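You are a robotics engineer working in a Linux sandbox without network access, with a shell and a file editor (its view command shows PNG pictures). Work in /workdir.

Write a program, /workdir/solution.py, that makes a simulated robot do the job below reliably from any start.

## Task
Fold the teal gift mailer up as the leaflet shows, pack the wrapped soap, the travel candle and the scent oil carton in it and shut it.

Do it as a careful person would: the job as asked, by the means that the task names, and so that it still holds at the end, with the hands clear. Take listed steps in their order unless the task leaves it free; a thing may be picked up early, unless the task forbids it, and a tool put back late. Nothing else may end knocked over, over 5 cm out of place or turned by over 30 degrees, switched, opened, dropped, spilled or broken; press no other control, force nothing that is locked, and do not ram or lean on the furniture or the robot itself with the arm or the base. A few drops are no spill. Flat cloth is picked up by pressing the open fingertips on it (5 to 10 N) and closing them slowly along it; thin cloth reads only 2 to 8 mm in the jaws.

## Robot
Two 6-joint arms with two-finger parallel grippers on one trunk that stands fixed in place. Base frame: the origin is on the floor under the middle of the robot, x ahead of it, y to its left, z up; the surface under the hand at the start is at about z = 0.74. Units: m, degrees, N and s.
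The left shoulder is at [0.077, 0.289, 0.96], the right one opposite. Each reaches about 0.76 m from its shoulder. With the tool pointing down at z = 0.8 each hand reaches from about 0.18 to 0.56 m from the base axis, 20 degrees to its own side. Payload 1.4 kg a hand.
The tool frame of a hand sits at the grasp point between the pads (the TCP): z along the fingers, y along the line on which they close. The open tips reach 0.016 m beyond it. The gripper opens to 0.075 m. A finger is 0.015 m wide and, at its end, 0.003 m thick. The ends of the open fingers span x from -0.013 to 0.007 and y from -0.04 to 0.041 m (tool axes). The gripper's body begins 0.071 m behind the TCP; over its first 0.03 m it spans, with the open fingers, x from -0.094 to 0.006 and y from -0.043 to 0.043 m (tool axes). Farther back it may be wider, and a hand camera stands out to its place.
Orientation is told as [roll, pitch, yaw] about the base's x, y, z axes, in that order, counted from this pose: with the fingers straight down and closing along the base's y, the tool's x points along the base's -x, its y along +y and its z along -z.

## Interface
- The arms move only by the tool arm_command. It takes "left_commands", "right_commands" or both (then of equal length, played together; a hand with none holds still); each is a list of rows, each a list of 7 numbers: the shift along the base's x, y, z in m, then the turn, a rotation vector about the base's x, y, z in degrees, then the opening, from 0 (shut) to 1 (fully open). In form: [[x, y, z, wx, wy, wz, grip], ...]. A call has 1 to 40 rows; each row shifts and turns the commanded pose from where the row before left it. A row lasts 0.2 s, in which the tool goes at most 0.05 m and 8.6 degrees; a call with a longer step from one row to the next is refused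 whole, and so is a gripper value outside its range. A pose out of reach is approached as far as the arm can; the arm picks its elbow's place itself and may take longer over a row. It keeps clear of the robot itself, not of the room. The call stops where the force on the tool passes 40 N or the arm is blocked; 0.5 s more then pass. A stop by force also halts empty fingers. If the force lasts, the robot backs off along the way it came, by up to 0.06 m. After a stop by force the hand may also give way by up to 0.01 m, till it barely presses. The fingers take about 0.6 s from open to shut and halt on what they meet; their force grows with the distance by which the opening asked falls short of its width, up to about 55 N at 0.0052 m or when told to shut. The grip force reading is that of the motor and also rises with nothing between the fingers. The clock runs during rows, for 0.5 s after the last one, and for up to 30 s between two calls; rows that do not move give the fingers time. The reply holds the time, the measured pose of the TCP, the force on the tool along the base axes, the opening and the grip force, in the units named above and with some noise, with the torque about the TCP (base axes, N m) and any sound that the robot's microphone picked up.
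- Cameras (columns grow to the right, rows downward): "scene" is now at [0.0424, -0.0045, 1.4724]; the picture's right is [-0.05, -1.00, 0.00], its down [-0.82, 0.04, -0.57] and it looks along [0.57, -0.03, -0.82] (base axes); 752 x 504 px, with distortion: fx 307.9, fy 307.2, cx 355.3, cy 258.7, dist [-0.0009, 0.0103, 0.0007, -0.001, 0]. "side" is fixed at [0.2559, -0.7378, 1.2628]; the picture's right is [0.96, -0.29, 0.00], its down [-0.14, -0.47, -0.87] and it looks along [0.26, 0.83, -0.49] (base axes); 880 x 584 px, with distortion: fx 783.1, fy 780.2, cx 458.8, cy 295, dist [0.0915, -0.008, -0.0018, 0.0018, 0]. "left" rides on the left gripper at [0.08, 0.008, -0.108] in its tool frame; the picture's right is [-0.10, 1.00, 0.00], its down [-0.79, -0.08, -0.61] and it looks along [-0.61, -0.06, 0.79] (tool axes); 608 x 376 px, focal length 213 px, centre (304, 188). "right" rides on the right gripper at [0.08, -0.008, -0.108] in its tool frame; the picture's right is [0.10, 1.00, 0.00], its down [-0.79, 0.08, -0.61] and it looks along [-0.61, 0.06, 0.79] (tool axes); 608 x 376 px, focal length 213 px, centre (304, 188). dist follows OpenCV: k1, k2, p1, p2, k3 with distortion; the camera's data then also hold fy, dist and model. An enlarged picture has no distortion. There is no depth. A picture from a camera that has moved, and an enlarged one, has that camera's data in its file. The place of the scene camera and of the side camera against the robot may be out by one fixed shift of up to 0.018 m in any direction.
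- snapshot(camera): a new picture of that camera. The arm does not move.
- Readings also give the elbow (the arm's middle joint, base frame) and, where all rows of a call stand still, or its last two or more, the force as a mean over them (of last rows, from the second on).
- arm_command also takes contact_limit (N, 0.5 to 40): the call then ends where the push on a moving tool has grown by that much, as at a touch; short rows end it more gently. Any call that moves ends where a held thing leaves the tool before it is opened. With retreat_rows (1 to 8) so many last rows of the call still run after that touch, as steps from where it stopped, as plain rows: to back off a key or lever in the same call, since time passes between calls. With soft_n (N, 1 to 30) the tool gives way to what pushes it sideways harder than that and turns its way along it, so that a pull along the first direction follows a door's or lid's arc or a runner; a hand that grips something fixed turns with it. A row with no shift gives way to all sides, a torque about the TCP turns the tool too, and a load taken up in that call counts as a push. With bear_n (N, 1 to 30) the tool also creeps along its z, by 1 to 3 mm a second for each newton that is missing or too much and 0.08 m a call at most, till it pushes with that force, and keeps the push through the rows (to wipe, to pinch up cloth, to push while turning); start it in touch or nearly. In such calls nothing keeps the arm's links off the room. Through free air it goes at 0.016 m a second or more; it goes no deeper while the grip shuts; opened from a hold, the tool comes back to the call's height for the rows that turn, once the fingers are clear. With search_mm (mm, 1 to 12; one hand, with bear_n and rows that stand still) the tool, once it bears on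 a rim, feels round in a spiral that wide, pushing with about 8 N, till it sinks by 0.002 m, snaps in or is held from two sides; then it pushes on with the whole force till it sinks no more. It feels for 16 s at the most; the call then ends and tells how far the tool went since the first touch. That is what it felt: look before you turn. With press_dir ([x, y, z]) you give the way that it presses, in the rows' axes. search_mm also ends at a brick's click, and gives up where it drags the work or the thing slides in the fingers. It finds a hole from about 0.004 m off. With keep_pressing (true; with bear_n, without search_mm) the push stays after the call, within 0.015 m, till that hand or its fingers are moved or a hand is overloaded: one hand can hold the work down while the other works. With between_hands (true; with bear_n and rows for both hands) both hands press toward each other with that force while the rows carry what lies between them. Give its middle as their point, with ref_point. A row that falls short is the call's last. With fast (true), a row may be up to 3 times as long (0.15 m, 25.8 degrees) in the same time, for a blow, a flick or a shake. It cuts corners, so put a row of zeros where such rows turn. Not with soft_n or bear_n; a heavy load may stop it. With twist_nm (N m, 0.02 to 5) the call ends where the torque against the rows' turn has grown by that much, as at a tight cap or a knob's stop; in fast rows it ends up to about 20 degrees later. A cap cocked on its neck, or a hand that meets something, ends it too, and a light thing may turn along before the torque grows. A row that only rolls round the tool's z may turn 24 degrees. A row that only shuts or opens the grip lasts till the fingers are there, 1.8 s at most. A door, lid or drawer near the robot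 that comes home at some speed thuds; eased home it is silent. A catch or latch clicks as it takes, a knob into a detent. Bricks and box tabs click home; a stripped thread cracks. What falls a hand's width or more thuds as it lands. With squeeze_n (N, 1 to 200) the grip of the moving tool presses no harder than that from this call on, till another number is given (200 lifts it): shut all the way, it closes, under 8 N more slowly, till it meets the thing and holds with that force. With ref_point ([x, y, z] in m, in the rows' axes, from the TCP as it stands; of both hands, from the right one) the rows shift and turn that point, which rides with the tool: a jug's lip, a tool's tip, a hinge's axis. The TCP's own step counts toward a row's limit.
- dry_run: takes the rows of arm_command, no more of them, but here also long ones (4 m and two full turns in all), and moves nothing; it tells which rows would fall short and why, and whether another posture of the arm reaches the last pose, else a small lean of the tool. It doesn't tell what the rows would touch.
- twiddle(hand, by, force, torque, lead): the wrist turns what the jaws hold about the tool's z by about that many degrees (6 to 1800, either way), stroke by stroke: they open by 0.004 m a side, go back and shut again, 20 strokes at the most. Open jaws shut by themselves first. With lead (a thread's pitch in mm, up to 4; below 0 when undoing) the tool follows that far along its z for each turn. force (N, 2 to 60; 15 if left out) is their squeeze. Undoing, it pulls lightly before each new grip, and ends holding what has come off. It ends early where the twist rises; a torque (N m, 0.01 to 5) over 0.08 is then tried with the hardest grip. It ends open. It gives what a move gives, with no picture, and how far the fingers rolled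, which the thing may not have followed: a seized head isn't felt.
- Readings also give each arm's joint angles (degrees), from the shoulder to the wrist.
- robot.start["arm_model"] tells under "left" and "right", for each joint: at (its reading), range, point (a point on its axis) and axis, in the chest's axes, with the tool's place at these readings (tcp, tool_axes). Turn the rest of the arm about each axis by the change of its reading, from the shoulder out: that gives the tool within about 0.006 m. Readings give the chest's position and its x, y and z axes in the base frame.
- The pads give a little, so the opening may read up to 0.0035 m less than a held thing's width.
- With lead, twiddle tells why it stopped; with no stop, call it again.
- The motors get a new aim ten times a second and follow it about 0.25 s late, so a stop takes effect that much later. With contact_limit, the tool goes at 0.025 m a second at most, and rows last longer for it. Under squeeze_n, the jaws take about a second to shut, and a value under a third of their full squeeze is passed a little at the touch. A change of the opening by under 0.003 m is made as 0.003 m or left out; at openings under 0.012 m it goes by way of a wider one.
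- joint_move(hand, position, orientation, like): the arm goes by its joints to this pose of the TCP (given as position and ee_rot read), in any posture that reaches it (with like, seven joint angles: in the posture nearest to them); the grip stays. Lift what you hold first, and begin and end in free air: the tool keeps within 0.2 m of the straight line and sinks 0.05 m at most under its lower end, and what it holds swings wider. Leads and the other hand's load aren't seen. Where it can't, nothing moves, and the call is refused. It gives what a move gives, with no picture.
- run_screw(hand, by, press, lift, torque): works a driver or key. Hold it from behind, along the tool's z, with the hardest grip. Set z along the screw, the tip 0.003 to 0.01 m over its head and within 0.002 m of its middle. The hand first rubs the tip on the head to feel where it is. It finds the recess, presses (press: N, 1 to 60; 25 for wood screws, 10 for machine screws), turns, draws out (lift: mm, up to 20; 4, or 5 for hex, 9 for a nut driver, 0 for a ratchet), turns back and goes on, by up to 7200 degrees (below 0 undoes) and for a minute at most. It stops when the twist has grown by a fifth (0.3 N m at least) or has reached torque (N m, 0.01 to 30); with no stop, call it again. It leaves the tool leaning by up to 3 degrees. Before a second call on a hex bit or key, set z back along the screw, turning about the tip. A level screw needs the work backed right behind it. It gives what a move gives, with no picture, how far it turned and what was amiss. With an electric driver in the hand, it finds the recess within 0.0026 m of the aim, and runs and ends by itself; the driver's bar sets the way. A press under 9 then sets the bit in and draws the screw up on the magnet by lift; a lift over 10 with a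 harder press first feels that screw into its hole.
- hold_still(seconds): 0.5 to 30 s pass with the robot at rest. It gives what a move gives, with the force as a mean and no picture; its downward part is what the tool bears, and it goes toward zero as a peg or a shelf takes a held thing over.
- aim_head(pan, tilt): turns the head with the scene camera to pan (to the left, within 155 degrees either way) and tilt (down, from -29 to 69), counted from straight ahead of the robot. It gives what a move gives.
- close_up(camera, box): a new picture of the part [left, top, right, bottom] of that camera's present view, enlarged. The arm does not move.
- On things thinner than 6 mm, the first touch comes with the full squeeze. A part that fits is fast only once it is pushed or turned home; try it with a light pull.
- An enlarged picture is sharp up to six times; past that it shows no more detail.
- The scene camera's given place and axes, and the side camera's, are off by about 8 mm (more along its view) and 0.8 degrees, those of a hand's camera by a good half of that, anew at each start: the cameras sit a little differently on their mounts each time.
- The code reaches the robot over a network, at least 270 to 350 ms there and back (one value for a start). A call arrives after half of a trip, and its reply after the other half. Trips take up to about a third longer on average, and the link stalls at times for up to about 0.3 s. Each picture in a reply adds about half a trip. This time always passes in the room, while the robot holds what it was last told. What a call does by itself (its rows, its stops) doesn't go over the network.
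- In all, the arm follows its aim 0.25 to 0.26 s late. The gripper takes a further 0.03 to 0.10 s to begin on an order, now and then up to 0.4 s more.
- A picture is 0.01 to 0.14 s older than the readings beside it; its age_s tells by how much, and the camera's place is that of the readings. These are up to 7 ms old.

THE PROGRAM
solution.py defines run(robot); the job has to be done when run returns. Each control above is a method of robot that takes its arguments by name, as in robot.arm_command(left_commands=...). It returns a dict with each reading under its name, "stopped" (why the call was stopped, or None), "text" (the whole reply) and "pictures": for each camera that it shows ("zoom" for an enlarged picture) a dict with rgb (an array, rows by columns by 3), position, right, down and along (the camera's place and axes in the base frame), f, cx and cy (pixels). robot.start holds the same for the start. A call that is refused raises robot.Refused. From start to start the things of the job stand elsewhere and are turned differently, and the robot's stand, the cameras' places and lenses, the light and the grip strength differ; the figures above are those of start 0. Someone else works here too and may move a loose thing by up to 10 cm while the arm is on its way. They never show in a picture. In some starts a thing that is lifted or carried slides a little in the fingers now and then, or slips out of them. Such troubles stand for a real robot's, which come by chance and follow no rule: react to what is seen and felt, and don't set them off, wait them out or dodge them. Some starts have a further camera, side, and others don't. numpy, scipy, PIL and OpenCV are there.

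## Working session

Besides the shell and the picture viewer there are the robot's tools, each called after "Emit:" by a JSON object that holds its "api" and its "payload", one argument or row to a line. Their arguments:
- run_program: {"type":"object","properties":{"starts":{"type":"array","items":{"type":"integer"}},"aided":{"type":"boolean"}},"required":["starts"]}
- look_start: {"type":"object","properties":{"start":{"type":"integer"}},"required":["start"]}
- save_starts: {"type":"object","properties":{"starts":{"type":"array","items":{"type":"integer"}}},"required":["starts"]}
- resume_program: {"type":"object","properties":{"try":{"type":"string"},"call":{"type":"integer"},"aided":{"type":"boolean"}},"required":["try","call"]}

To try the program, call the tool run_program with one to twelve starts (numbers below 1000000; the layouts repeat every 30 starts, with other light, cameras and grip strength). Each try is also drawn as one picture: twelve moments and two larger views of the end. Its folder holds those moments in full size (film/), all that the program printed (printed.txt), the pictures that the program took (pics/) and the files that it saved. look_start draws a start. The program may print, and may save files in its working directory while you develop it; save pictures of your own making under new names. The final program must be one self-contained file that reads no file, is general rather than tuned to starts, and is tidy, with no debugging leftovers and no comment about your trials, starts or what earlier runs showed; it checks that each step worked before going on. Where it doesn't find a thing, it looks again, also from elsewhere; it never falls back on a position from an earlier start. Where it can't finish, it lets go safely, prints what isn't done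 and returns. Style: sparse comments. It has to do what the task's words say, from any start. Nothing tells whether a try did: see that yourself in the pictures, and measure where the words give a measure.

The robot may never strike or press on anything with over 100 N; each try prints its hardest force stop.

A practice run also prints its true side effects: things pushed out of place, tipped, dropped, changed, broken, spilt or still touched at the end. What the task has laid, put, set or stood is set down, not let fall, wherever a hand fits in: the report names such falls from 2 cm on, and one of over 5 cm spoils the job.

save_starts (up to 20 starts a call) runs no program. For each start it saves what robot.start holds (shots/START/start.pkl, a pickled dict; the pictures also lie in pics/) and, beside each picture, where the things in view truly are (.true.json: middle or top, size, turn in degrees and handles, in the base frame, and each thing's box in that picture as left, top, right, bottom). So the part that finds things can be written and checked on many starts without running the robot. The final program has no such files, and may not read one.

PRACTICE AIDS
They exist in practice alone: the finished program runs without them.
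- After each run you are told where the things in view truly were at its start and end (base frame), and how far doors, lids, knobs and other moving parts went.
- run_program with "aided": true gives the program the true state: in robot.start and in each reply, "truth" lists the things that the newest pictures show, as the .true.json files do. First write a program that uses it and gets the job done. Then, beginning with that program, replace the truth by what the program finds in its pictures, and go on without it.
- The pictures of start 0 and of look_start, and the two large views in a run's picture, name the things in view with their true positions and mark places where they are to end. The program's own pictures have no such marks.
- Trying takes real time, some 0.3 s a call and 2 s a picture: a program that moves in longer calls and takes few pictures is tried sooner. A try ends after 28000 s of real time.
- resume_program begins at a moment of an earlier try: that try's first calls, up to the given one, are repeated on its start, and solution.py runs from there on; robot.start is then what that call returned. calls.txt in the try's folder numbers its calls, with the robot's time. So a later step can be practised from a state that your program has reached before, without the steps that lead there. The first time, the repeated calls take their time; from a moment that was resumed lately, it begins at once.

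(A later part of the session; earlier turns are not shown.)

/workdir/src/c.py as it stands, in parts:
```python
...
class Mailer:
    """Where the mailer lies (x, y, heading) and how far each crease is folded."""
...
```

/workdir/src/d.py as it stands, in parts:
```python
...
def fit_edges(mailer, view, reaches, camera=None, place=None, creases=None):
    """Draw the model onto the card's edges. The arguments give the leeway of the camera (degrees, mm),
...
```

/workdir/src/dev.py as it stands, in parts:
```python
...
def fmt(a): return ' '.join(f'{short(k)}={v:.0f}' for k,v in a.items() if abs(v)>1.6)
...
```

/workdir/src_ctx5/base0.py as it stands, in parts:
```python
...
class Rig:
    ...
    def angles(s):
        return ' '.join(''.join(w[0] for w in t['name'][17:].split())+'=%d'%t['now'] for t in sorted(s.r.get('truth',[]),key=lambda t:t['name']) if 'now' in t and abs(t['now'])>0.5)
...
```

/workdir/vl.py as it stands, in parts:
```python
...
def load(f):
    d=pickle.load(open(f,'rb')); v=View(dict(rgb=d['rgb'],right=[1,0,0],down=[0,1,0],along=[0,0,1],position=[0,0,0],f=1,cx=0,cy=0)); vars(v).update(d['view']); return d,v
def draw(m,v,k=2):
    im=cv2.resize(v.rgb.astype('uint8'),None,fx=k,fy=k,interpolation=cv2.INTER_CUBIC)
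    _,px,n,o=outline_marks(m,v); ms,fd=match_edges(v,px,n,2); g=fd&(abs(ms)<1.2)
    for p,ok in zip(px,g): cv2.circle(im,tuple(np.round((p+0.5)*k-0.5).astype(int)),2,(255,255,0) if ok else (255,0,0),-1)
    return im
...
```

```bash
cd /workdir && cat src/j.py src/k.py src/dev.py
```

```text
# ---------------------------------------------------------------- shutting

# How the hand stands (swing toward the robot, rise over the table) at each angle of a wing.
WING_STROKE = [(0, 32, 32), (35, 52, 34), (70, 60, 32), (120, 55, 30), (160, 55, 28)]
# The angles of lid and tuck flap on their way into the box.
TUCKING = [(8, 80), (16, 96), (27, 104), (38, 108), (49, 111), (58, 112), (65, 111), (72, 108)]


class Closer(Packer):
    def steady_box(self, side):
        """A fingertip bears on the top of a side wall, out of the lid's way."""
        m = self.mailer
        point = m.at(-15, 91 * side, 57)
        self.press({side: (point, self.easiest(side, [m.rot @ posture(back, 30 * side) for back in (28, 36)],
                                               lambda rot: [pressing(point, rot, 18)]))}, 18)

    def at_wing(self, side, angle, rest, clear=0.0):
        """A finger behind a wing: at first its side takes the wing's edge, later its tip pushes on."""
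        name, (angles, *leans) = ('wing', side), np.array(WING_STROKE).T
        toward, rise = (np.interp(angle, angles, lean) for lean in leans)
        clear += 13 * np.tan(np.radians(max(0, toward - angle)))
        shape = self.mailer.folded({name: angle, 'lid': self.mailer.angles['lid'] - np.interp(angle, (100, 160), (0, 7))})
        return behind(shape, name, (158, 115 * side), self.mailer.rot @ slant(side, toward, rise),
                      moment(name, angle, rest) / 50, 0, clear)

    def fold_wing(self, side, peak=178):
        m, rest = self.mailer, self.mailer.angles['wing', side]
        self.steady_box(-side)
        start = self.at_wing(side, rest - 8, rest, clear=10)
        self.travel(side, start.but(m.way(0, 55 * side, 25)), height=130)
        self.hands.move({side: start}, step=20)
        self.follow(side, [self.at_wing(side, a, rest) for a in np.arange(peak, rest + 5, -20)[::-1]], 2)
        tr(self, 'peak', side, -side, fresh=True)  # dev
        ways = [self.at_wing(side, angle, 100, clear) for angle, clear in ((150, 0), (125, 0), (100, 3), (80, 10))]
        self.hands.move({side: ways + [ways[-1].but(m.way(-20, 70 * side, 30))]}, step=10)
        self.withdraw(-side)
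        m.angles['wing', side] = 97

    def on_tuck(self, lid, angle, aside, reach=14.0, gap=0.0, push=0.0):
        """The right jaws astride the tuck flap, come from its free edge."""
        m = self.mailer
        axes, shift = m.folded({'lid': lid, 'tuck': angle}).frames()['tuck']
        rot = axes @ turn(EY, 90) @ posture(0, -aside, 90)
        return Way(axes @ vec(212.3 + reach, -25, CARD / 2) + shift, rot, gap,
                   m.way((push + moment('lid', -lid, 0)) / 104, 0, 0), m.way(0, -push, 0))

    def fold_tuck(self, peak=112):
        """Crease the tuck flap, bending the lid back as far as the wrist needs it."""
        m, hands, lid, rest = self.mailer, self.hands, self.mailer.angles['lid'], self.mailer.angles['tuck']
        back, aside = self.easiest(RIGHT, [(b, a) for b in (-28,) for a in (30, 42, 54)], lambda o: [
            self.on_tuck(lid, rest, o[1]), self.on_tuck(o[0], peak, o[1], push=160)])
        say('   tuck', back, aside)  # dev
        after = max(rest, rest_after(peak))
        self.steady_box(LEFT)
        around = self.on_tuck(lid, rest, aside, gap=60)
        self.travel(RIGHT, around.but(m.way(0, -85, 5)), height=150)
        hands.move({RIGHT: around}, step=15)
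        hands.move({RIGHT: self.on_tuck(lid, rest, aside)}, squeeze_n=30, rest=5)
        tr(self, f'astride {hands.gap(RIGHT):.1f}', RIGHT, LEFT, fresh=True)  # dev
        if not 1 < hands.gap(RIGHT) < 6:
            raise Halted('the tuck flap is not in the jaws')
        for b, a in np.linspace((lid, rest), (back, peak), 6)[1:]:
            hands.move({RIGHT: self.on_tuck(b, a, aside, push=moment('tuck', a, rest))}, step=12)
            tr(self, f'tuck {b:.0f} {a:.0f} {hands.gap(RIGHT):.1f}', RIGHT, fresh=True)  # dev
        hands.move({RIGHT: [self.on_tuck(b, a, aside, push=moment('tuck', a, after))
                            for b, a in np.linspace((back, peak), (-14, after), 4)]}, step=12)
        around = self.on_tuck(-14, after, aside, gap=40)
        hands.move({RIGHT: [around] * 3 + [around.but(m.way(0, -100, 5))]}, step=15, squeeze_n=200)
        self.withdraw(LEFT)
        m.angles.update(lid=-10, tuck=after)

    def over_corner(self, lid, tuck, rest, aside):
        """One fingertip of the right hand on the tuck flap and the other on the lid."""
        m = self.mailer
        shape, rot = m.folded({'lid': lid, 'tuck': tuck}), m.rot @ posture(8, -aside, 90)
        reach = np.interp(lid, (50, 72), (35, 22))
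        front = behind(shape, 'tuck', (212.3 + reach, 0), rot, moment('tuck', tuck, rest) / reach)
        across, (axes, shift) = rot[:, 1] * np.sign(rot[:, 1] @ m.way(1, 0, 0)), shape.frames()['lid']
        lever = front.tip - axes @ vec(108.7, 0, 0) - shift
        gap = min(FULL_GAP, (lever @ axes[:, 2] + jut(rot, axes[:, 2])) / -(across @ axes[:, 2]))
        lacking = moment('lid', lid, 0) + np.cross(lever, front.force) @ axes[:, 1]
        return front.but(across * gap / 2, gap=gap,
                         force=front.force + max(0, lacking) / ((lever + gap * across) @ axes[:, 0]) * axes[:, 2])

    def on_lid(self, lid, back, aside, force):
        """The far fingertip of the open right hand on the lid."""
        m = self.mailer
        rot = m.rot @ posture(back, -aside, 90)
        way = behind(m.folded({'lid': lid}), 'lid', (148, 0), rot, force)
        return way.but(-FULL_GAP / 2 * rot[:, 1] * np.sign(rot[:, 1] @ m.way(1, 0, 0)), gap=FULL_GAP)

    def tuck_in(self):
        m, hands, rest = self.mailer, self.hands, self.mailer.angles['tuck']
        aside = self.easiest(RIGHT, (36, 45, 54), lambda a: [self.over_corner(*step, rest, a) for step in TUCKING[::3]])
        self.steady_box(LEFT)
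        start = self.over_corner(m.angles['lid'], rest, rest, aside).but(force=0 * EZ)
        self.travel(RIGHT, start.but(15 * EZ), height=200)
        if self.follow(RIGHT, [self.over_corner(*step, rest, aside) for step in TUCKING], 3.5) > 16:
            raise Halted('the lid does not go down')
        dev_film(self)  # dev
        for step in ((74, 4, 6), (78, -5, 7), (85, -6, 8), (90, -6, 10)):  # dev
            hands.move({RIGHT: self.on_lid(step[0], step[1], aside, step[2])}, step=6)
            tr(self, f'{step}', RIGHT, fresh=True)  # dev
        dev_film(self)  # dev

    def press_lid(self):
        pass


# ---------------------------------------------------------------- the job

# Places that suit the arms: y, then x and heading.
FOLDING_PLACES = [(90, 413, 5), (150, 415, 7), (200, 408, 11), (240, 397, 14), (280, 388, 18)]
PACKING_PLACES = [(40, 415, 0), (200, 420, 4)]


class Job(Closer):
    def folding_steps(self):
        m, angles = self.mailer, self.mailer.angles
        for side in (RIGHT, LEFT):
            if self.tabs[side] == 1:
                yield 2, None, self.seat_side, side
        if all(self.tabs.values()):
            return
        if self.route(FOLDING_PLACES, 16):
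            yield 3 + 3 * self.tabs[RIGHT], None, self.slide, FOLDING_PLACES, 16
        if angles['front'] < (17 if angles['back'] < 25 else 13):
            yield 5, 'the front wall does not come up', self.pry_front
        if angles['back'] < 25:
            yield 4, 'the back wall does not come up', self.raise_back
        for name, fold in (('front', self.fold_front), ('back', self.fold_back)):
            if angles[name] < 68:
                yield 4, f'the {name} wall does not stay up', fold
        for side in (RIGHT, LEFT):
            if self.tabs[side]:
                continue
            if m.rolled(side) > 250:
                yield 3, 'a side wall does not lock', self.seat_side, side
            least = min(angles['front ear', side], angles['back ear', side])
            if least < 82 and angles['outer', side] < 20:
                yield (2, None, self.fold_ears, side) if least > 70 else (5, 'an ear does not stay in', self.fold_ears, side)
            if min(angles['front'], angles['back']) < 81 and side == RIGHT:
                yield 2, None, self.square_walls
            if m.rolled(side) < 6:
                yield 4, 'a side wall does not come up', self.pry_side, side
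            yield 5, 'a side wall does not lock', self.roll_side, side

    def packing_steps(self):
        if self.route(PACKING_PLACES, 45):
            yield 2, None, self.slide, PACKING_PLACES, 45
        dev_goods(self)  # dev
        for good in sorted(self.goods, key=lambda g: (not g.round, np.linalg.norm(g.foot - self.hands.arms[RIGHT].points[0]))):
            if not self.packed(good):
                yield 6, f'the {good.name} is not in the box', self.pack, good

    def closing_steps(self):
        angles = self.mailer.angles
        for side in (RIGHT, LEFT):
            if angles['wing', side] < 82:
                yield 3, 'a wing does not stay in', self.fold_wing, side
        if angles['tuck'] < 22:
            yield 3, 'the tuck flap does not stay bent', self.fold_tuck
        yield 1, None, self.tuck_in

    def slide(self, ideal, room):
        route = self.route(ideal, room)
        say('   route', route[0], route[-1], len(route))  # dev
        if self.mailer.rolled(RIGHT) > 250:
            self.slide_box(route)
        else:
            self.slide_blank(route)

    def work(self, steps):
        """Do the first step that is wanted and has tries left, look, and go on till none is wanted.
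        A step is its number of tries, what is wrong if they fail (None if it can be left), and what to call."""
        tries = Counter()
        self.look(self.mailer)
        while True:
            for most, fault, action, *args in steps():
                key = action.__name__, repr(args)
                if tries[key] < most:
                    break
                if fault:
                    raise GiveUp(fault)
            else:
                return
            tries[key] += 1
            before, self.untouched = self.mailer.folded({}), True
            dev_step(self, key, tries[key])  # dev
            try:
                action(*args)
                self.park(*SIDES)
            except Halted as why:
                say('   HALTED', why)  # dev
                self.get_clear()
            self.look(before)
# ======== dev harness
import pickle, os, glob, time
np.set_printoptions(suppress=True, precision=1, linewidth=220)
def say(*a): print(*[round(float(x),1) if isinstance(x,(float,np.floating)) else x for x in a])
class Counted:
    def __init__(s,robot,n=0): s._r=robot; s.start=robot.start; s.Refused=robot.Refused; s.n=n; s.truth={t['name']:t for t in robot.start.get('truth',[])}; s.clock=0; s.last={}
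    def __getattr__(s,k):
        f=getattr(s._r,k)
        def g(**kw):
            s.n+=1; r=f(**kw); s.clock=r.get('clock',s.clock); s.last=r
            s.truth.update({t['name']:t for t in r.get('truth',[])})
            odd=[f'{a}: {v}'[:200] for a,v in r.items() if a not in ('stopped','text','clock','chest position','chest axes','head pan, tilt','truth','pictures') and not a.startswith(('left_','right_')) and 'joints allow' not in a and 'stops so far' not in a and not a.startswith('stopped')]
            pass
            if (odd or r.get('stopped')) and k not in('dry_run','snapshot','close_up'): print('  !',s.n,k,r.get('stopped'),odd)
            return r
        return g
def plain(o): return {k:v for k,v in vars(o).items() if k not in('robot','hands','arms','scene','mailer','rgb','teal','card','table','goods','last_look')}
def ck(j,name):
    st={k:v for k,v in j.hands.state.items() if k!='pictures'}
    pickle.dump(dict(n=j.robot.n,job=plain(j),hands={**plain(j.hands),'state':st,'goals':{s:vars(w) for s,w in j.hands.goals.items()}},arms={s:plain(a) for s,a in j.hands.arms.items()},scene=plain(j.scene),mailer=plain(j.mailer),table=plain(j.table),goods=[plain(g) for g in getattr(j,'goods',[])],truth=j.robot.truth),open(f'ck_{name}.pkl','wb'))
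    print(f'== {name} call {j.robot.n} t={j.robot.clock:.0f}')
def new(cls,d): o=cls.__new__(cls); vars(o).update(d); return o
def resume(robot,cls,tr,name):
    d=pickle.load(open(f'/workdir/runs/{tr}/ck_{name}.pkl','rb')); r=Counted(robot,d['n']); r.truth={**d['truth'],**r.truth}
    j=new(cls,d['job']); j.robot=r; j.hands=new(Hands,d['hands']); j.hands.robot=r; vars(j.hands).setdefault('goals',{}); j.hands.arms={s:new(Arm,a) for s,a in d['arms'].items()}
    for a in j.hands.arms.values(): a.limits=np.maximum(a.range.T+[[2],[-2]],vec(-180,-180,STRAIGHT_ELBOW,-180,-180,-180))
    j.hands.goals={s:new(Way,w) for s,w in j.hands.goals.items()}
    vars(j).setdefault('tabs',{1:0,-1:0}); j.scene=new(View,d['scene']); j.mailer=new(Mailer,d['mailer'])
    if 'table' in d: j.table=new(Table,d['table'])
    if d.get('goods'): j.goods=[new(Good,g) for g in d['goods']]
    return j
TN={'front':'front wall','back':'back wall','lid':'lid','tuck':'tuck flap'}
for _s in SIDES:
    for _a,_b in (('front ear','front ear'),('back ear','back ear'),('outer','outer wall'),('top','wall top'),('inner','inner wall'),('wing','lid wing')): TN[_a,_s]=NAME[_s]+' '+_b
def short(n): return n if isinstance(n,str) else NAME[n[1]][0].upper()+''.join(w[:2] for w in n[0].split())
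def true_angles(j): return {k:j.robot.truth['teal gift mailer '+v]['now'] for k,v in TN.items() if 'teal gift mailer '+v in j.robot.truth}
def true_place(j):
    m=j.robot.truth['teal gift mailer']; return vec(1e3*m['centre'][0],1e3*m['centre'][1],m['yaw']+90)
def fmt(a): return ' '.join(f'{short(k)}={v:.0f}' for k,v in a.items() if abs(v)>1.6)
from scipy.spatial import cKDTree
def hand_cloud(gap):
    P=[]
    for s in np.r_[0:30:3,30:82:5]:
        x0=np.interp(s,[0,47,70],[-8,-48,-94]); y1=np.interp(s,[0,26,69],[2.2,7,24.5])
        for x in np.linspace(x0,6.5,max(3,int((6.5-x0)/5))):
            for y in (0,y1): P+=[(x,gap/2+y,16-s),(x,-gap/2-y,16-s)]
    for s in (81,98,115):
        for x in np.linspace(-97,7,12):
            for y in np.linspace(-43,43,10): P.append((x,y,16-s))
    for s in range(115,270,12):
        for a in range(0,360,20): P.append((-44+(30 if s<210 else 42)*cos(a),(30 if s<210 else 42)*sin(a),16-s))
    for k in np.linspace(0,1,8): P+=[(7+70*k,y,16-112-25*k) for y in(-10,10)]
    for x in (72,92,112):
        for y in(-24,0,24):
            for s in(120,140,160): P.append((x,y,16-s))
    return np.array(P)-TIP
def cloud(w): return hand_cloud(w.gap)@w.rot.T+w.tip
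def hand_gap(a,b): return cKDTree(cloud(a)).query(cloud(b))[0].min()
def panel_gaps(w,m,below=8,smin=0):
    C=cloud(w); C=C[-(C-w.tip)@w.rot[:,2]>=smin]; out={}
    for n,(R,t) in m.frames().items():
        p=PANELS[n]; L=(C-t)@R; d=np.hypot(np.maximum((L[:,:2]@p.normals.T-p.limits).max(1),0),np.maximum(abs(L[:,2]-CARD/2)-CARD/2,0))
        if d.min()<below: out[short(n)]=(round(float(d.min()),1),int(-(C[d.argmin()]-w.tip)@w.rot[:,2]))
    return out
def now(j,s): return Way(*j.hands.pose(s),j.hands.gap(s))
VERBOSE=[1]; SHOWN={}
def news(j):
    a=true_angles(j); out={k:v for k,v in a.items() if abs(v-SHOWN.get(k,0))>0.8}; SHOWN.update(out)
    return ' '.join(f'{short(k)}={v:.0f}' for k,v in out.items())
def tr(j,tag,*sides,fresh=False):
    if not VERBOSE[0]: return
    m=j.mailer; h=j.hands; hg=hand_gap(*[Way(*h.told[s],h.gaps[s]) for s in SIDES])
    if fresh and j.robot.truth: j.picture_of(m)
    print(' ',tag,' '.join(f'{NAME[s][0]}:{m.local(h.tip(s)).round()} F{h.force(s)@m.rot}' for s in sides),'|',news(j),'|',true_place(j) if j.robot.truth and fresh else '',f'HANDS {hg:.0f}' if hg<40 else '')
def trace(j,tag,side,way):
    if VERBOSE[0]>1: tr(j,f'{tag} lag {(way.tip-j.hands.tip(side))@j.mailer.rot}',side,fresh=VERBOSE[0]>2)
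def true_good(j,g):
    t=j.robot.truth[g.name]; off=j.offset
    g.foot=vec(1e3*t['centre'][0]+off[0],1e3*t['centre'][1]+off[1],1e3*t['foot_top_z'][0]); g.heading=t['yaw']+off[2]
STOP=[None]; CHEAT=[0]
class Stop(Exception): pass
def dev_step(j,key,n):
    name=key[0]+''.join(c for c in key[1][:24] if c.isalpha() or c=='-')[:8]+str(n)
    if name==STOP[0]: ck(j,name); raise Stop()
    ck(j,name)
def fresh_angles(j):
    seen={t['name'] for t in j.robot.last.get('truth',[])}
    return {k:v for k,v in true_angles(j).items() if 'teal gift mailer '+TN[k] in seen}
def dev_keep(j,view,m,before,creases):
    d=dict(view=plain(view),rgb=view.rgb.astype('uint8'),place=m.place.copy(),prior=dict(m.angles),before=dict(before.angles),creases=creases)
    if j.robot.truth: d.update(true=true_angles(j),fresh=list(fresh_angles(j)),true_place=true_place(j))
    pickle.dump(d,open(f'look_{j.robot.n:03d}.pkl','wb'))
SEEN={}
def dev_seen(j,m,view,share,count):
    ch={k:v for k,v in m.angles.items() if abs(v-SEEN.get(k,0))>2.5}; SEEN.update(ch)
    out=f'  look {j.robot.n} {m.place} {share:.2f}/{count} '+' '.join(f'{short(k)}={v:.0f}' for k,v in ch.items())
    if j.robot.truth:
        ta=fresh_angles(j); bad={k:v for k,v in ta.items() if abs(v-m.angles[k])>3}
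        out+=f' | off {m.place-true_place(j)} '+' '.join(f'{short(k)} {m.angles[k]:.0f}!={v:.0f}' for k,v in bad.items())
        if CHEAT[0]: m.angles.update({k:v for k,v in ta.items() if abs(v-m.angles[k])>CHEAT[0]})
    print(out)
def skeleton(j,s,w):
    a=j.hands.arms[s]; q=a.aim(w)[0]; _,_,J,P=a.true(q); ax=J[3:].T
    seg=[(P[2]+30*EZ,P[3]),(P[3]-25*ax[3],P[3]+25*ax[3]),(P[3],P[4]),(P[4]-40*ax[4],P[4]+25*ax[4]),(P[5],w.tip+w.rot@vec(-42,0,-125))]
    return np.vstack([np.linspace(p,r,10) for p,r in seg])
def arm_gap(j,wl,wr):
    A,B=skeleton(j,LEFT,wl),skeleton(j,RIGHT,wr); D=np.linalg.norm(A[:,None]-B[None],axis=2)-76; i,k=np.unravel_index(D.argmin(),D.shape)
    x=min(cKDTree(A).query(cloud(wr))[0].min(),cKDTree(B).query(cloud(wl))[0].min())-38
    return f'{D.min():.0f}({i/10:.1f},{k/10:.1f})/{x:.0f}/{hand_gap(wl,wr):.0f}'
def wrist_gaps(j,s,w,m,below=20):
    C=skeleton(j,s,w)[10:40]; out={}
    for n,(R,t) in m.frames().items():
        p=PANELS[n]; L=(C-t)@R; d=np.hypot(np.maximum((L[:,:2]@p.normals.T-p.limits).max(1),0),abs(L[:,2]))-38
        if d.min()<below: out['w'+short(n)]=round(float(d.min()))
    return out
def goods_truth(j): return {n:t for n,t in j.robot.truth.items() if 'mailer ' not in n}
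def dev_goods(j):
    v=j.enlarge([vec(x,y,TABLE) for x in (250,700) for y in(-430,j.mailer.place[1]+80)],0)
    pickle.dump(dict(view=plain(v),rgb=v.rgb.astype('uint8'),truth=goods_truth(j),place=j.mailer.place),open(f'goods_{j.robot.n:03d}.pkl','wb'))
    for g in j.goods: true_good(j,g)
    print('  goods',*[f"{j.mailer.local(g.foot)} {wrap(g.heading-j.mailer.place[2],180):.0f}/{j.robot.truth[g.name]['tilt']:.0f}" for g in j.goods if j.packed(g)])
def dev_hand(j,g):
    h=j.hands; p=h.note(j.robot.snapshot(camera='right'))['pictures']['right']; s=Sighting(p,h.joints(RIGHT),h.reading(RIGHT),h.gap(RIGHT)); v=s.view; v.rot,v.eye=s.expected(h.arms[RIGHT])
    pickle.dump(dict(view=plain(v),rgb=v.rgb.astype('uint8'),truth=goods_truth(j),name=g.name),open(f'hand_{j.robot.n:03d}.pkl','wb'))
def dev_film(j):
    try: j.robot.snapshot(camera='side')
    except Exception as e: pass
```

```bash
cd /workdir; ls runs/058_start3 runs/058_start3/pics | head -120; cat vl.py off.py
```

```text
runs/058_start3:
calls.txt
ck_bent.pkl
ck_end.pkl
ck_fold_tuck.pkl
ck_fold_wing-1.pkl
ck_fold_wing1.pkl
ck_in.pkl
film
film.png
look_301.pkl
look_316.pkl
look_355.pkl
look_394.pkl
look_436.pkl
pics
printed.txt
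solution.py

runs/058_start3/pics:
356_zoom.json
356_zoom.png
357_zoom.json
357_zoom.png
373_zoom.json
373_zoom.png
379_zoom.json
379_zoom.png
381_zoom.json
381_zoom.png
383_zoom.json
383_zoom.png
385_zoom.json
385_zoom.png
387_zoom.json
387_zoom.png
389_zoom.json
389_zoom.png
391_zoom.json
391_zoom.png
393_zoom.json
393_zoom.png
395_zoom.json
395_zoom.png
397_zoom.json
397_zoom.png
399_zoom.json
399_zoom.png
401_zoom.json
401_zoom.png
403_zoom.json
403_zoom.png
406_zoom.json
406_zoom.png
408_zoom.json
408_zoom.png
409_zoom.json
409_zoom.png
413_zoom.json
413_zoom.png
419_zoom.json
419_zoom.png
421_zoom.json
421_zoom.png
423_zoom.json
423_zoom.png
425_zoom.json
425_zoom.png
427_zoom.json
427_zoom.png
429_zoom.json
429_zoom.png
431_zoom.json
431_zoom.png
434_zoom.json
434_zoom.png
436_zoom.json
436_zoom.png
438_zoom.json
438_zoom.png
440_zoom.json
440_zoom.png
442_zoom.json
442_zoom.png
444_zoom.json
444_zoom.png
446_zoom.json
446_zoom.png
448_zoom.json
448_zoom.png
449_zoom.json
449_zoom.png
453_zoom.json
453_zoom.png
458_zoom.json
458_zoom.png
461_zoom.json
461_zoom.png
463_zoom.json
463_zoom.png
465_zoom.json
465_zoom.png
467_zoom.json
467_zoom.png
469_zoom.json
469_zoom.png
471_zoom.json
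471_zoom.png
473_zoom.json
473_zoom.png
475_zoom.json
475_zoom.png
477_zoom.json
477_zoom.png
479_zoom.json
479_zoom.png
480_side.json
480_side.png
482_zoom.json
482_zoom.png
from off import *
import sys
def load(f):
    d=pickle.load(open(f,'rb')); v=View(dict(rgb=d['rgb'],right=[1,0,0],down=[0,1,0],along=[0,0,1],position=[0,0,0],f=1,cx=0,cy=0)); vars(v).update(d['view']); return d,v
def draw(m,v,k=2):
    im=cv2.resize(v.rgb.astype('uint8'),None,fx=k,fy=k,interpolation=cv2.INTER_CUBIC)
    _,px,n,o=outline_marks(m,v); ms,fd=match_edges(v,px,n,2); g=fd&(abs(ms)<1.2)
    for p,ok in zip(px,g): cv2.circle(im,tuple(np.round((p+0.5)*k-0.5).astype(int)),2,(255,255,0) if ok else (255,0,0),-1)
    return im
if __name__=='__main__':
    d,v=load(sys.argv[1]); m=read_creases(Mailer(d['place'],d['prior']),v,d['creases'])
    print(fmt(m.angles)); cv2.imwrite('pics/v.png',draw(m,v)[:,:,::-1])
import glob
for f in sorted(glob.glob('/workdir/src/?.py'))+['/workdir/src/dev.py']: exec(open(f).read())
class R0: pass
def job(place=(403,180,7),start=0,cls=None):
    r=R0(); r.start=pickle.load(open(f'/workdir/shots/{start}/start.pkl','rb')); r.truth={}
    j=(cls or Job)(r); j.mailer=Mailer(place); return j
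def low(w): return round(cloud(w)[-(cloud(w)-w.tip)@w.rot[:,2]>20][:,2].min()-TABLE)
PL=((406,188,8),(430,240,5),(400,280,5),(400,90,5))
def depth(w,m,name,sign=1):
    R,t=m.frames()[name]; p=PANELS[name]; L=(cloud(w)-t)@R; ins=(L[:,:2]@p.normals.T-p.limits).max(1)<0
    z=L[ins,2] if sign>0 else CARD-L[ins,2]
    z=z[z<40]
    return round(float(z.max())) if len(z) else -99
def review(j,side,fn,angles,state,name,places=PL,below=6):
    """fn(m,angle)->(mailer, Way)"""
    for a in angles:
        mg=[]
        for p in places:
            j.mailer=Mailer(p).folded(state); mm,w=fn(j.mailer,a); mg.append(round(j.hands.arms[side].margin(w)))
        g=panel_gaps(w,mm,below,12); g.pop(short(name),None)
        print(f'   {a}: {mg} low {low(w)} in {depth(w,mm,name)}',g)
def search(j,sides,fn,angles,state,backs,asides,rolls,places=PL,top=4,ignore=()):
    """fn(m,side,angle,rot)->(mailer,name,Way)"""
    for a in angles:
        res=[]
        for b in backs:
            for s in asides:
                for r in rolls:
                    side=sides[0]; m=Mailer(places[0]).folded(state); mm,name,w=fn(m,side,a,m.rot@posture(b,side*s,side*r))
                    g=panel_gaps(w,mm,20,14); [g.pop(short(n),None) for n in (name,*ignore)]
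                    cl=min([v[0] for v in g.values()]+[20,low(w)]); d=depth(w,mm,name)
                    if cl<1 or d>14: continue
                    mg=99
                    for side in sides:
                        for p in places:
                            if mg<0: break
                            m=Mailer(p).folded(state); w=fn(m,side,a,m.rot@posture(b,side*s,side*r))[2]; mg=min(mg,j.hands.arms[side].margin(w))
                    res.append((round(min(mg/1.5,cl,16-d)),(b,s,r),round(mg),round(cl),d))
        res.sort(key=lambda t:-t[0]); print(a,res[:top])
```

```bash
cd /workdir && cat runs/058_start3/printed.txt | cut -c1-200
```

```text
  look 301 [406.6  58.8   1.3] 0.51/140 front=89 back=89 Lfrea=90 Lbaea=90 Lou=90 Lto=80 Lin=100 Lwi=7 Rfrea=90 Rbaea=90 Rou=90 Rto=80 Rin=100 | off [ 0.6 17.8  0.3] Rto 80!=85
== fold_tuck call 301 t=0
   tuck -28 30
  look 316 [408.1  57.6   1.7] 0.50/167 lid=-7 tuck=55 | off [ 1.1 17.6  0.7] Rto 80!=85
   REST () 7.4 0.0 -7.9 56.3
== fold_wing-1 call 316 t=763
    gap 0 extra [ 0.2 -0.2  0.5] lag [ 1.7 -1.6  5. ] r:[  64. -116.   99.] F[-1.7 -0.1  1.3] | front=89 back=89 lid=-8 tuck=56 Lfrea=90 Lbaea=90 Lou=90 Lto=83 Lin=97 Lwi=7 Rfrea=90 Rbaea=90 Rou=90 Rt
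    gap 0 extra [ 0.4 -0.3  1.1] lag [ 1.5 -1.2  5. ] r:[  64. -117.   99.] F[-2.4 -0.8  2.4] | Rwi=13 | [408.  39.   1.] 
    gap 0 extra [-0.  -0.3  1.1] lag [-3.5  0.2  0.2] r:[  55. -116.  106.] F[-1.8  0.5  2.3] | Lto=85 Lin=95 Rwi=25 | [407.  39.   0.] 
    gap 0 extra [-0.3 -0.5  1.2] lag [-2.1 -2.4  0.2] r:[  41. -104.  108.] F[-2.8 -0.6  2.9] | Rwi=51 | [407.  39.   0.] 
    gap 0 extra [-1.  -0.   1.2] lag [-6.5  4.6  0.3] r:[  38. -101.  109.] F[-2.2  1.2  2. ] | Rwi=59 | [407.  39.   0.] 
    gap 0 extra [-1.8  0.1  0.8] lag [-7.8  1.6 -3.8] r:[ 39. -98. 113.] F[-4.7  0.2  2.6] | lid=-1 Rwi=61 | [407.  39.   0.] 
    gap 0 extra [-2.   0.3  0.6] lag [-5.4  2.  -1.3] r:[ 37. -99. 110.] F[-4.9  0.8  2.6] | lid=1 | [407.  39.   0.] 
    gap 0 extra [-2.   0.6  0.6] lag [-3.6  2.4  0. ] r:[ 32. -86. 109.] F[-4.1  1.4  2.3] | lid=-7 Lin=94 Rwi=114 | [407.  39.   0.] 
    gap 0 extra [-0.8 -0.9  0.5] lag [ 10.5 -13.7  -0.9] r:[ 23. -56. 111.] F[-0.8 -1.   1.7] | lid=-9 Rwi=127 | [407.  39.   0.] 
    gap 0 extra [-0.5 -1.6  0.5] lag [ 3.  -6.3  0.1] r:[ 30. -64. 110.] F[-1.5 -2.   2.3] | Rwi=129 | [407.  39.   0.] 
    gap 0 extra [-0.5 -1.9  0.5] lag [-0.2 -2.7 -0.4] r:[ 33. -67. 110.] F[-1.1 -1.7  2. ] |  | [407.  39.   0.] 
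    gap 0 extra [-0.9 -1.4  0.7] lag [-3.7  5.1  1.5] r:[ 46. -63. 108.] F[1.3 0.7 0.1] | lid=-11 Rwi=145 | [407.  39.   0.] 
    gap 0 extra [-1.2 -1.2  0.8] lag [-2.1  1.2  1.3] r:[ 45. -60. 108.] F[-0.6 -0.7  1.4] |  | [407.  39.   0.] 
    gap 0 extra [-1.2 -1.2  0.9] lag [-0.2 -0.1  0.6] r:[ 54. -52. 107.] F[-0.1 -1.1  1. ] | Rwi=165 | [407.  39.   0.] 
    gap 0 extra [-1.2 -1.3  0.9] lag [ 0.2 -0.4  0.3] r:[ 63. -48. 104.] F[ 0.3 -1.6  0.6] | back=87 lid=-16 Rwi=172 | [407.  39.   0.] 
  peak r:[ 63. -48. 104.] F[ 0.3 -1.6  0.6] l:[-14.  86.  64.] F[ -0.4   1.  -18.4] |  | [407.  39.   0.] 
  look 355 [407.6  55.5  -0. ] 0.47/157 Lwi=10 Rwi=97 | off [ 0.6 16.5 -0. ] Lto 80!=86 Lin 100!=94 Lwi 10!=7 Rto 80!=85 Rin 100!=94
   REST (-1,) 7.4 98.6 -7.5 56.2
== fold_wing1 call 355 t=818
    gap 0 extra [0.4 0.2 0.6] lag [3.7 1.5 5.4] l:[ 62. 116.  99.] F[-1.2  0.3  0.6] | back=89 lid=-8 Lou=90 Lwi=19 Rou=90 Rwi=99 | [407.  39.   0.] 
    gap 0 extra [0.5 0.3 0.8] lag [1.1 1.1 2.1] l:[ 65. 117. 102.] F[-1.4  0.5  0.8] | Lwi=17 | [407.  39.   0.] 
    gap 0 extra [0.4 0.3 0.9] lag [-1.1 -0.3  0.9] l:[ 53. 116. 105.] F[-1.3 -0.8  0.9] | Lwi=32 | [407.  39.   0.] 
    gap 0 extra [0.3 0.5 1. ] lag [-1.   2.4  0.6] l:[ 40. 104. 108.] F[-2.6  0.4  2.3] | Lwi=55 | [407.  39.   0.] 
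    gap 0 extra [-0.4 -0.   1. ] lag [-6.3 -5.1  0.1] l:[ 38. 102. 109.] F[-0.9 -2.   0.8] | Lwi=60 | [407.  39.   0.] 
    gap 0 extra [-1.  -0.4  0.9] lag [-5.6 -3.3 -0.9] l:[ 38. 100. 110.] F[-2.7 -1.7  1.4] | Lwi=63 | [407.  39.   0.] 
    gap 0 extra [-1.3 -0.3  0.8] lag [-2.5  0.9 -0.9] l:[ 35.  96. 110.] F[-4.1 -0.7  1.7] | Lwi=74 | [407.  38.   0.] 
    gap 0 extra [-0.8  0.4  0.8] lag [ 4.2  6.  -0.4] l:[ 25.  77. 110.] F[-3.2  0.4  1.8] | lid=-6 Lwi=112 Rou=90 | [407.  38.   0.] 
    gap 0 extra [-0.2  1.4  0.6] lag [ 5.6  9.3 -1.6] l:[ 23.  74. 111.] F[-1.8  1.4  1.3] | Lwi=113 | [407.  38.   0.] 
    gap 0 extra [-0.1  1.8  0.4] lag [ 0.6  4.1 -2. ] l:[ 28.  79. 112.] F[-1.7  1.3  0.8] | Lwi=111 | [407.  38.   0.] 
    gap 0 extra [-0.4  1.2  0.6] lag [-2.7 -5.8  1.8] l:[ 36.  76. 108.] F[ 1.4 -1.8 -0.9] | lid=-8 Lwi=121 | [407.  38.   0.] 
    gap 0 extra [-0.5  1.1  0.6] lag [-0.4 -0.8  0.6] l:[ 34.  71. 110.] F[-0.2 -0.5  0.2] | Lwi=124 | [407.  38.   0.] 
    gap 0 extra [-0.6  1.   0.7] lag [-0.7 -1.1  0.4] l:[ 44.  59. 109.] F[ 0.7 -0.4 -0.2] | lid=-9 Lwi=144 | [407.  38.   0.] 
    gap 0 extra [-0.6  0.6  0.9] lag [-0.6 -3.7  2. ] l:[ 55.  55. 105.] F[ 2.5 -1.4 -1.3] | lid=-12 Lwi=161 | [407.  38.   0.] 
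    gap 0 extra [-0.8  0.4  0.7] lag [-1.1 -2.  -1.7] l:[ 65.  51. 106.] F[ 2.3 -0.8 -1.1] | back=87 lid=-16 Lwi=172 | [407.  38.   0.] 
  peak l:[ 65.  51. 106.] F[ 2.3 -0.8 -1.1] r:[-12. -89.  61.] F[ -0.9  -0.9 -17. ] |  | [407.  38.   0.] 
  look 394 [406.5  56.5   0.4] 0.52/141 tuck=134 Lwi=98 Rwi=90 | off [-0.5 18.5  0.4] Lto 80!=86 Lin 100!=94 Rto 80!=86 Rin 100!=94
   REST (1,) 97.3 98.6 -7.5 56.2
== bent call 394 t=874
    gap 37 extra [-0.3 -0.4 -0.2] lag [-2.8 -3.8 -1.4] r:[ 29.   3. 169.] F[-1.2 -0.8  0. ] | back=91 lid=12 tuck=69 Lwi=97 | [410.  35.  -1.] 
    gap 39 extra [ 0.5 -1.  -0.4] lag [ 7.1 -4.9 -2. ] r:[  6.   4. 152.] F[-0.7 -0.7 -1.3] | lid=26 tuck=74 | [410.  35.  -1.] 
    gap 39 extra [ 1.1 -1.3 -0.6] lag [ 5.3 -3.3 -1.8] r:[  8.   2. 152.] F[-0.1 -1.1 -1.7] |  | [410.  35.  -1.] 
    gap 39 extra [ 1.6 -1.7 -0.6] lag [ 4.8 -3.  -0.6] r:[  9.   2. 150.] F[ 0.2 -1.7 -1.4] | tuck=76 | [410.  35.  -1.] 
    gap 42 extra [ 1.9 -2.  -0.9] lag [ 3.3 -3.3 -2. ] r:[ -3.   2. 134.] F[ 0.9 -1.5 -2.4] | lid=35 tuck=89 | [410.  35.  -1.] 
    gap 46 extra [ 2.3 -1.8 -0.8] lag [3.5 2.4 0.7] r:[-11.  -4. 114.] F[ 0.8 -1.2 -3.1] | lid=41 tuck=99 | [410.  35.  -1.] 
    gap 52 extra [ 2.6 -1.4 -0.9] lag [ 2.3  3.3 -1.2] r:[-14.  -5.  97.] F[ 1.4 -0.3 -4.7] | lid=50 tuck=101 | [410.  35.  -1.] 
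    gap 55 extra [ 2.6 -1.1 -1.2] lag [ 0.6  2.6 -2.5] r:[-14.  -4.  88.] F[ 1.5  0.1 -5.4] | lid=57 tuck=105 | [410.  35.  -1.] 
    gap 59 extra [ 2.5 -0.8 -1.4] lag [-1.7  2.7 -1.5] r:[-12.  -5.  80.] F[ 1.3 -0.1 -5.5] | lid=63 tuck=106 | [410.  35.  -1.] 
    gap 65 extra [ 2.  -0.5 -1.8] lag [-4.3  2.8 -3.9] r:[-9. -5. 74.] F[ 1.1  0.7 -7. ] | lid=65 | [411.  35.  -1.] 
    gap 65 extra [ 1.6 -0.2 -2.1] lag [-3.7  2.4 -2.8] r:[-10.  -5.  73.] F[ 0.5  0.7 -6.8] | lid=67 | [411.  35.  -1.] 
  (74, 4, 6) r:[-16.  -4.  62.] F[-3.1 -0.4 -2.8] | lid=84 tuck=95 | [411.  35.  -1.] 
  (78, -5, 7) r:[-17.  -7.  64.] F[-2.6  0.2 -4.2] | lid=87 tuck=92 | [411.  35.  -1.] 
  (85, -6, 8) r:[-16.  -7.  62.] F[-1.9  0.5 -6.1] | lid=91 tuck=88 | [410.  35.  -1.] 
  (90, -6, 10) r:[-15.  -7.  63.] F[-1.   1.3 -9.7] |  | [410.  35.  -1.] 
== in call 429 t=919
  off r:[-14.  -6.  97.] F[-0.1 -1.   1.9] |  | [410.  35.  -1.] 
  look 436 [410.1  53.   -1. ] 0.54/135 lid=150 tuck=88 | off [-0.9 18.   0. ] Lto 80!=86 Lin 100!=94 Rto 80!=86 Rin 100!=94
== end call 437 t=934
```

```bash
cd /workdir && python3 - <<'E'
from vl import *
ims=[]
for n in (316,355,394,436):
    d,v=load(f'runs/058_start3/look_{n}.pkl'); print(n,v.rgb.shape,fmt(d['true']))
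    m=Mailer(d['true_place']+[0,17.5,0],d['true']); m.angles['base']=0
    fit_edges(m,v,[4,2],place=(3,3,1))
    ims.append(draw(m,v,1))
cv2.imwrite('pics/v.png',np.vstack([np.hstack(ims[:2]),np.hstack(ims[2:])])[:,:,::-1])
E
ls start0/pics shots/3 shots/3/pics
```

```text
316 (503, 752, 3) front=89 back=89 lid=-8 tuck=56 Lfrea=90 Lbaea=90 Lou=90 Lto=80 Lin=99 Lwi=7 Rfrea=90 Rbaea=90 Rou=90 Rto=85 Rin=94
355 (503, 752, 3) front=90 back=89 lid=-8 tuck=56 Lfrea=90 Lbaea=90 Lou=90 Lto=86 Lin=94 Lwi=7 Rfrea=90 Rbaea=90 Rou=90 Rto=85 Rin=94 Rwi=99
394 (503, 752, 3) front=90 back=89 lid=-8 tuck=56 Lfrea=90 Lbaea=90 Lou=90 Lto=86 Lin=94 Lwi=97 Rfrea=90 Rbaea=90 Rou=90 Rto=86 Rin=94 Rwi=99
436 (503, 752, 3) front=89 back=91 lid=91 tuck=88 Lfrea=90 Lbaea=90 Lou=90 Lto=86 Lin=94 Lwi=97 Rfrea=90 Rbaea=90 Rou=90 Rto=86 Rin=94 Rwi=98
shots/3:
pics
start.pkl

shots/3/pics:
000_left.json
000_left.png
000_left.true.json
000_right.json
000_right.png
000_right.true.json
000_scene.json
000_scene.png
000_scene.true.json
000_side.json
000_side.png
000_side.true.json

start0/pics:
000_left.json
000_left.png
000_right.json
000_right.png
000_scene.json
000_scene.png
000_side.json
000_side.png
```

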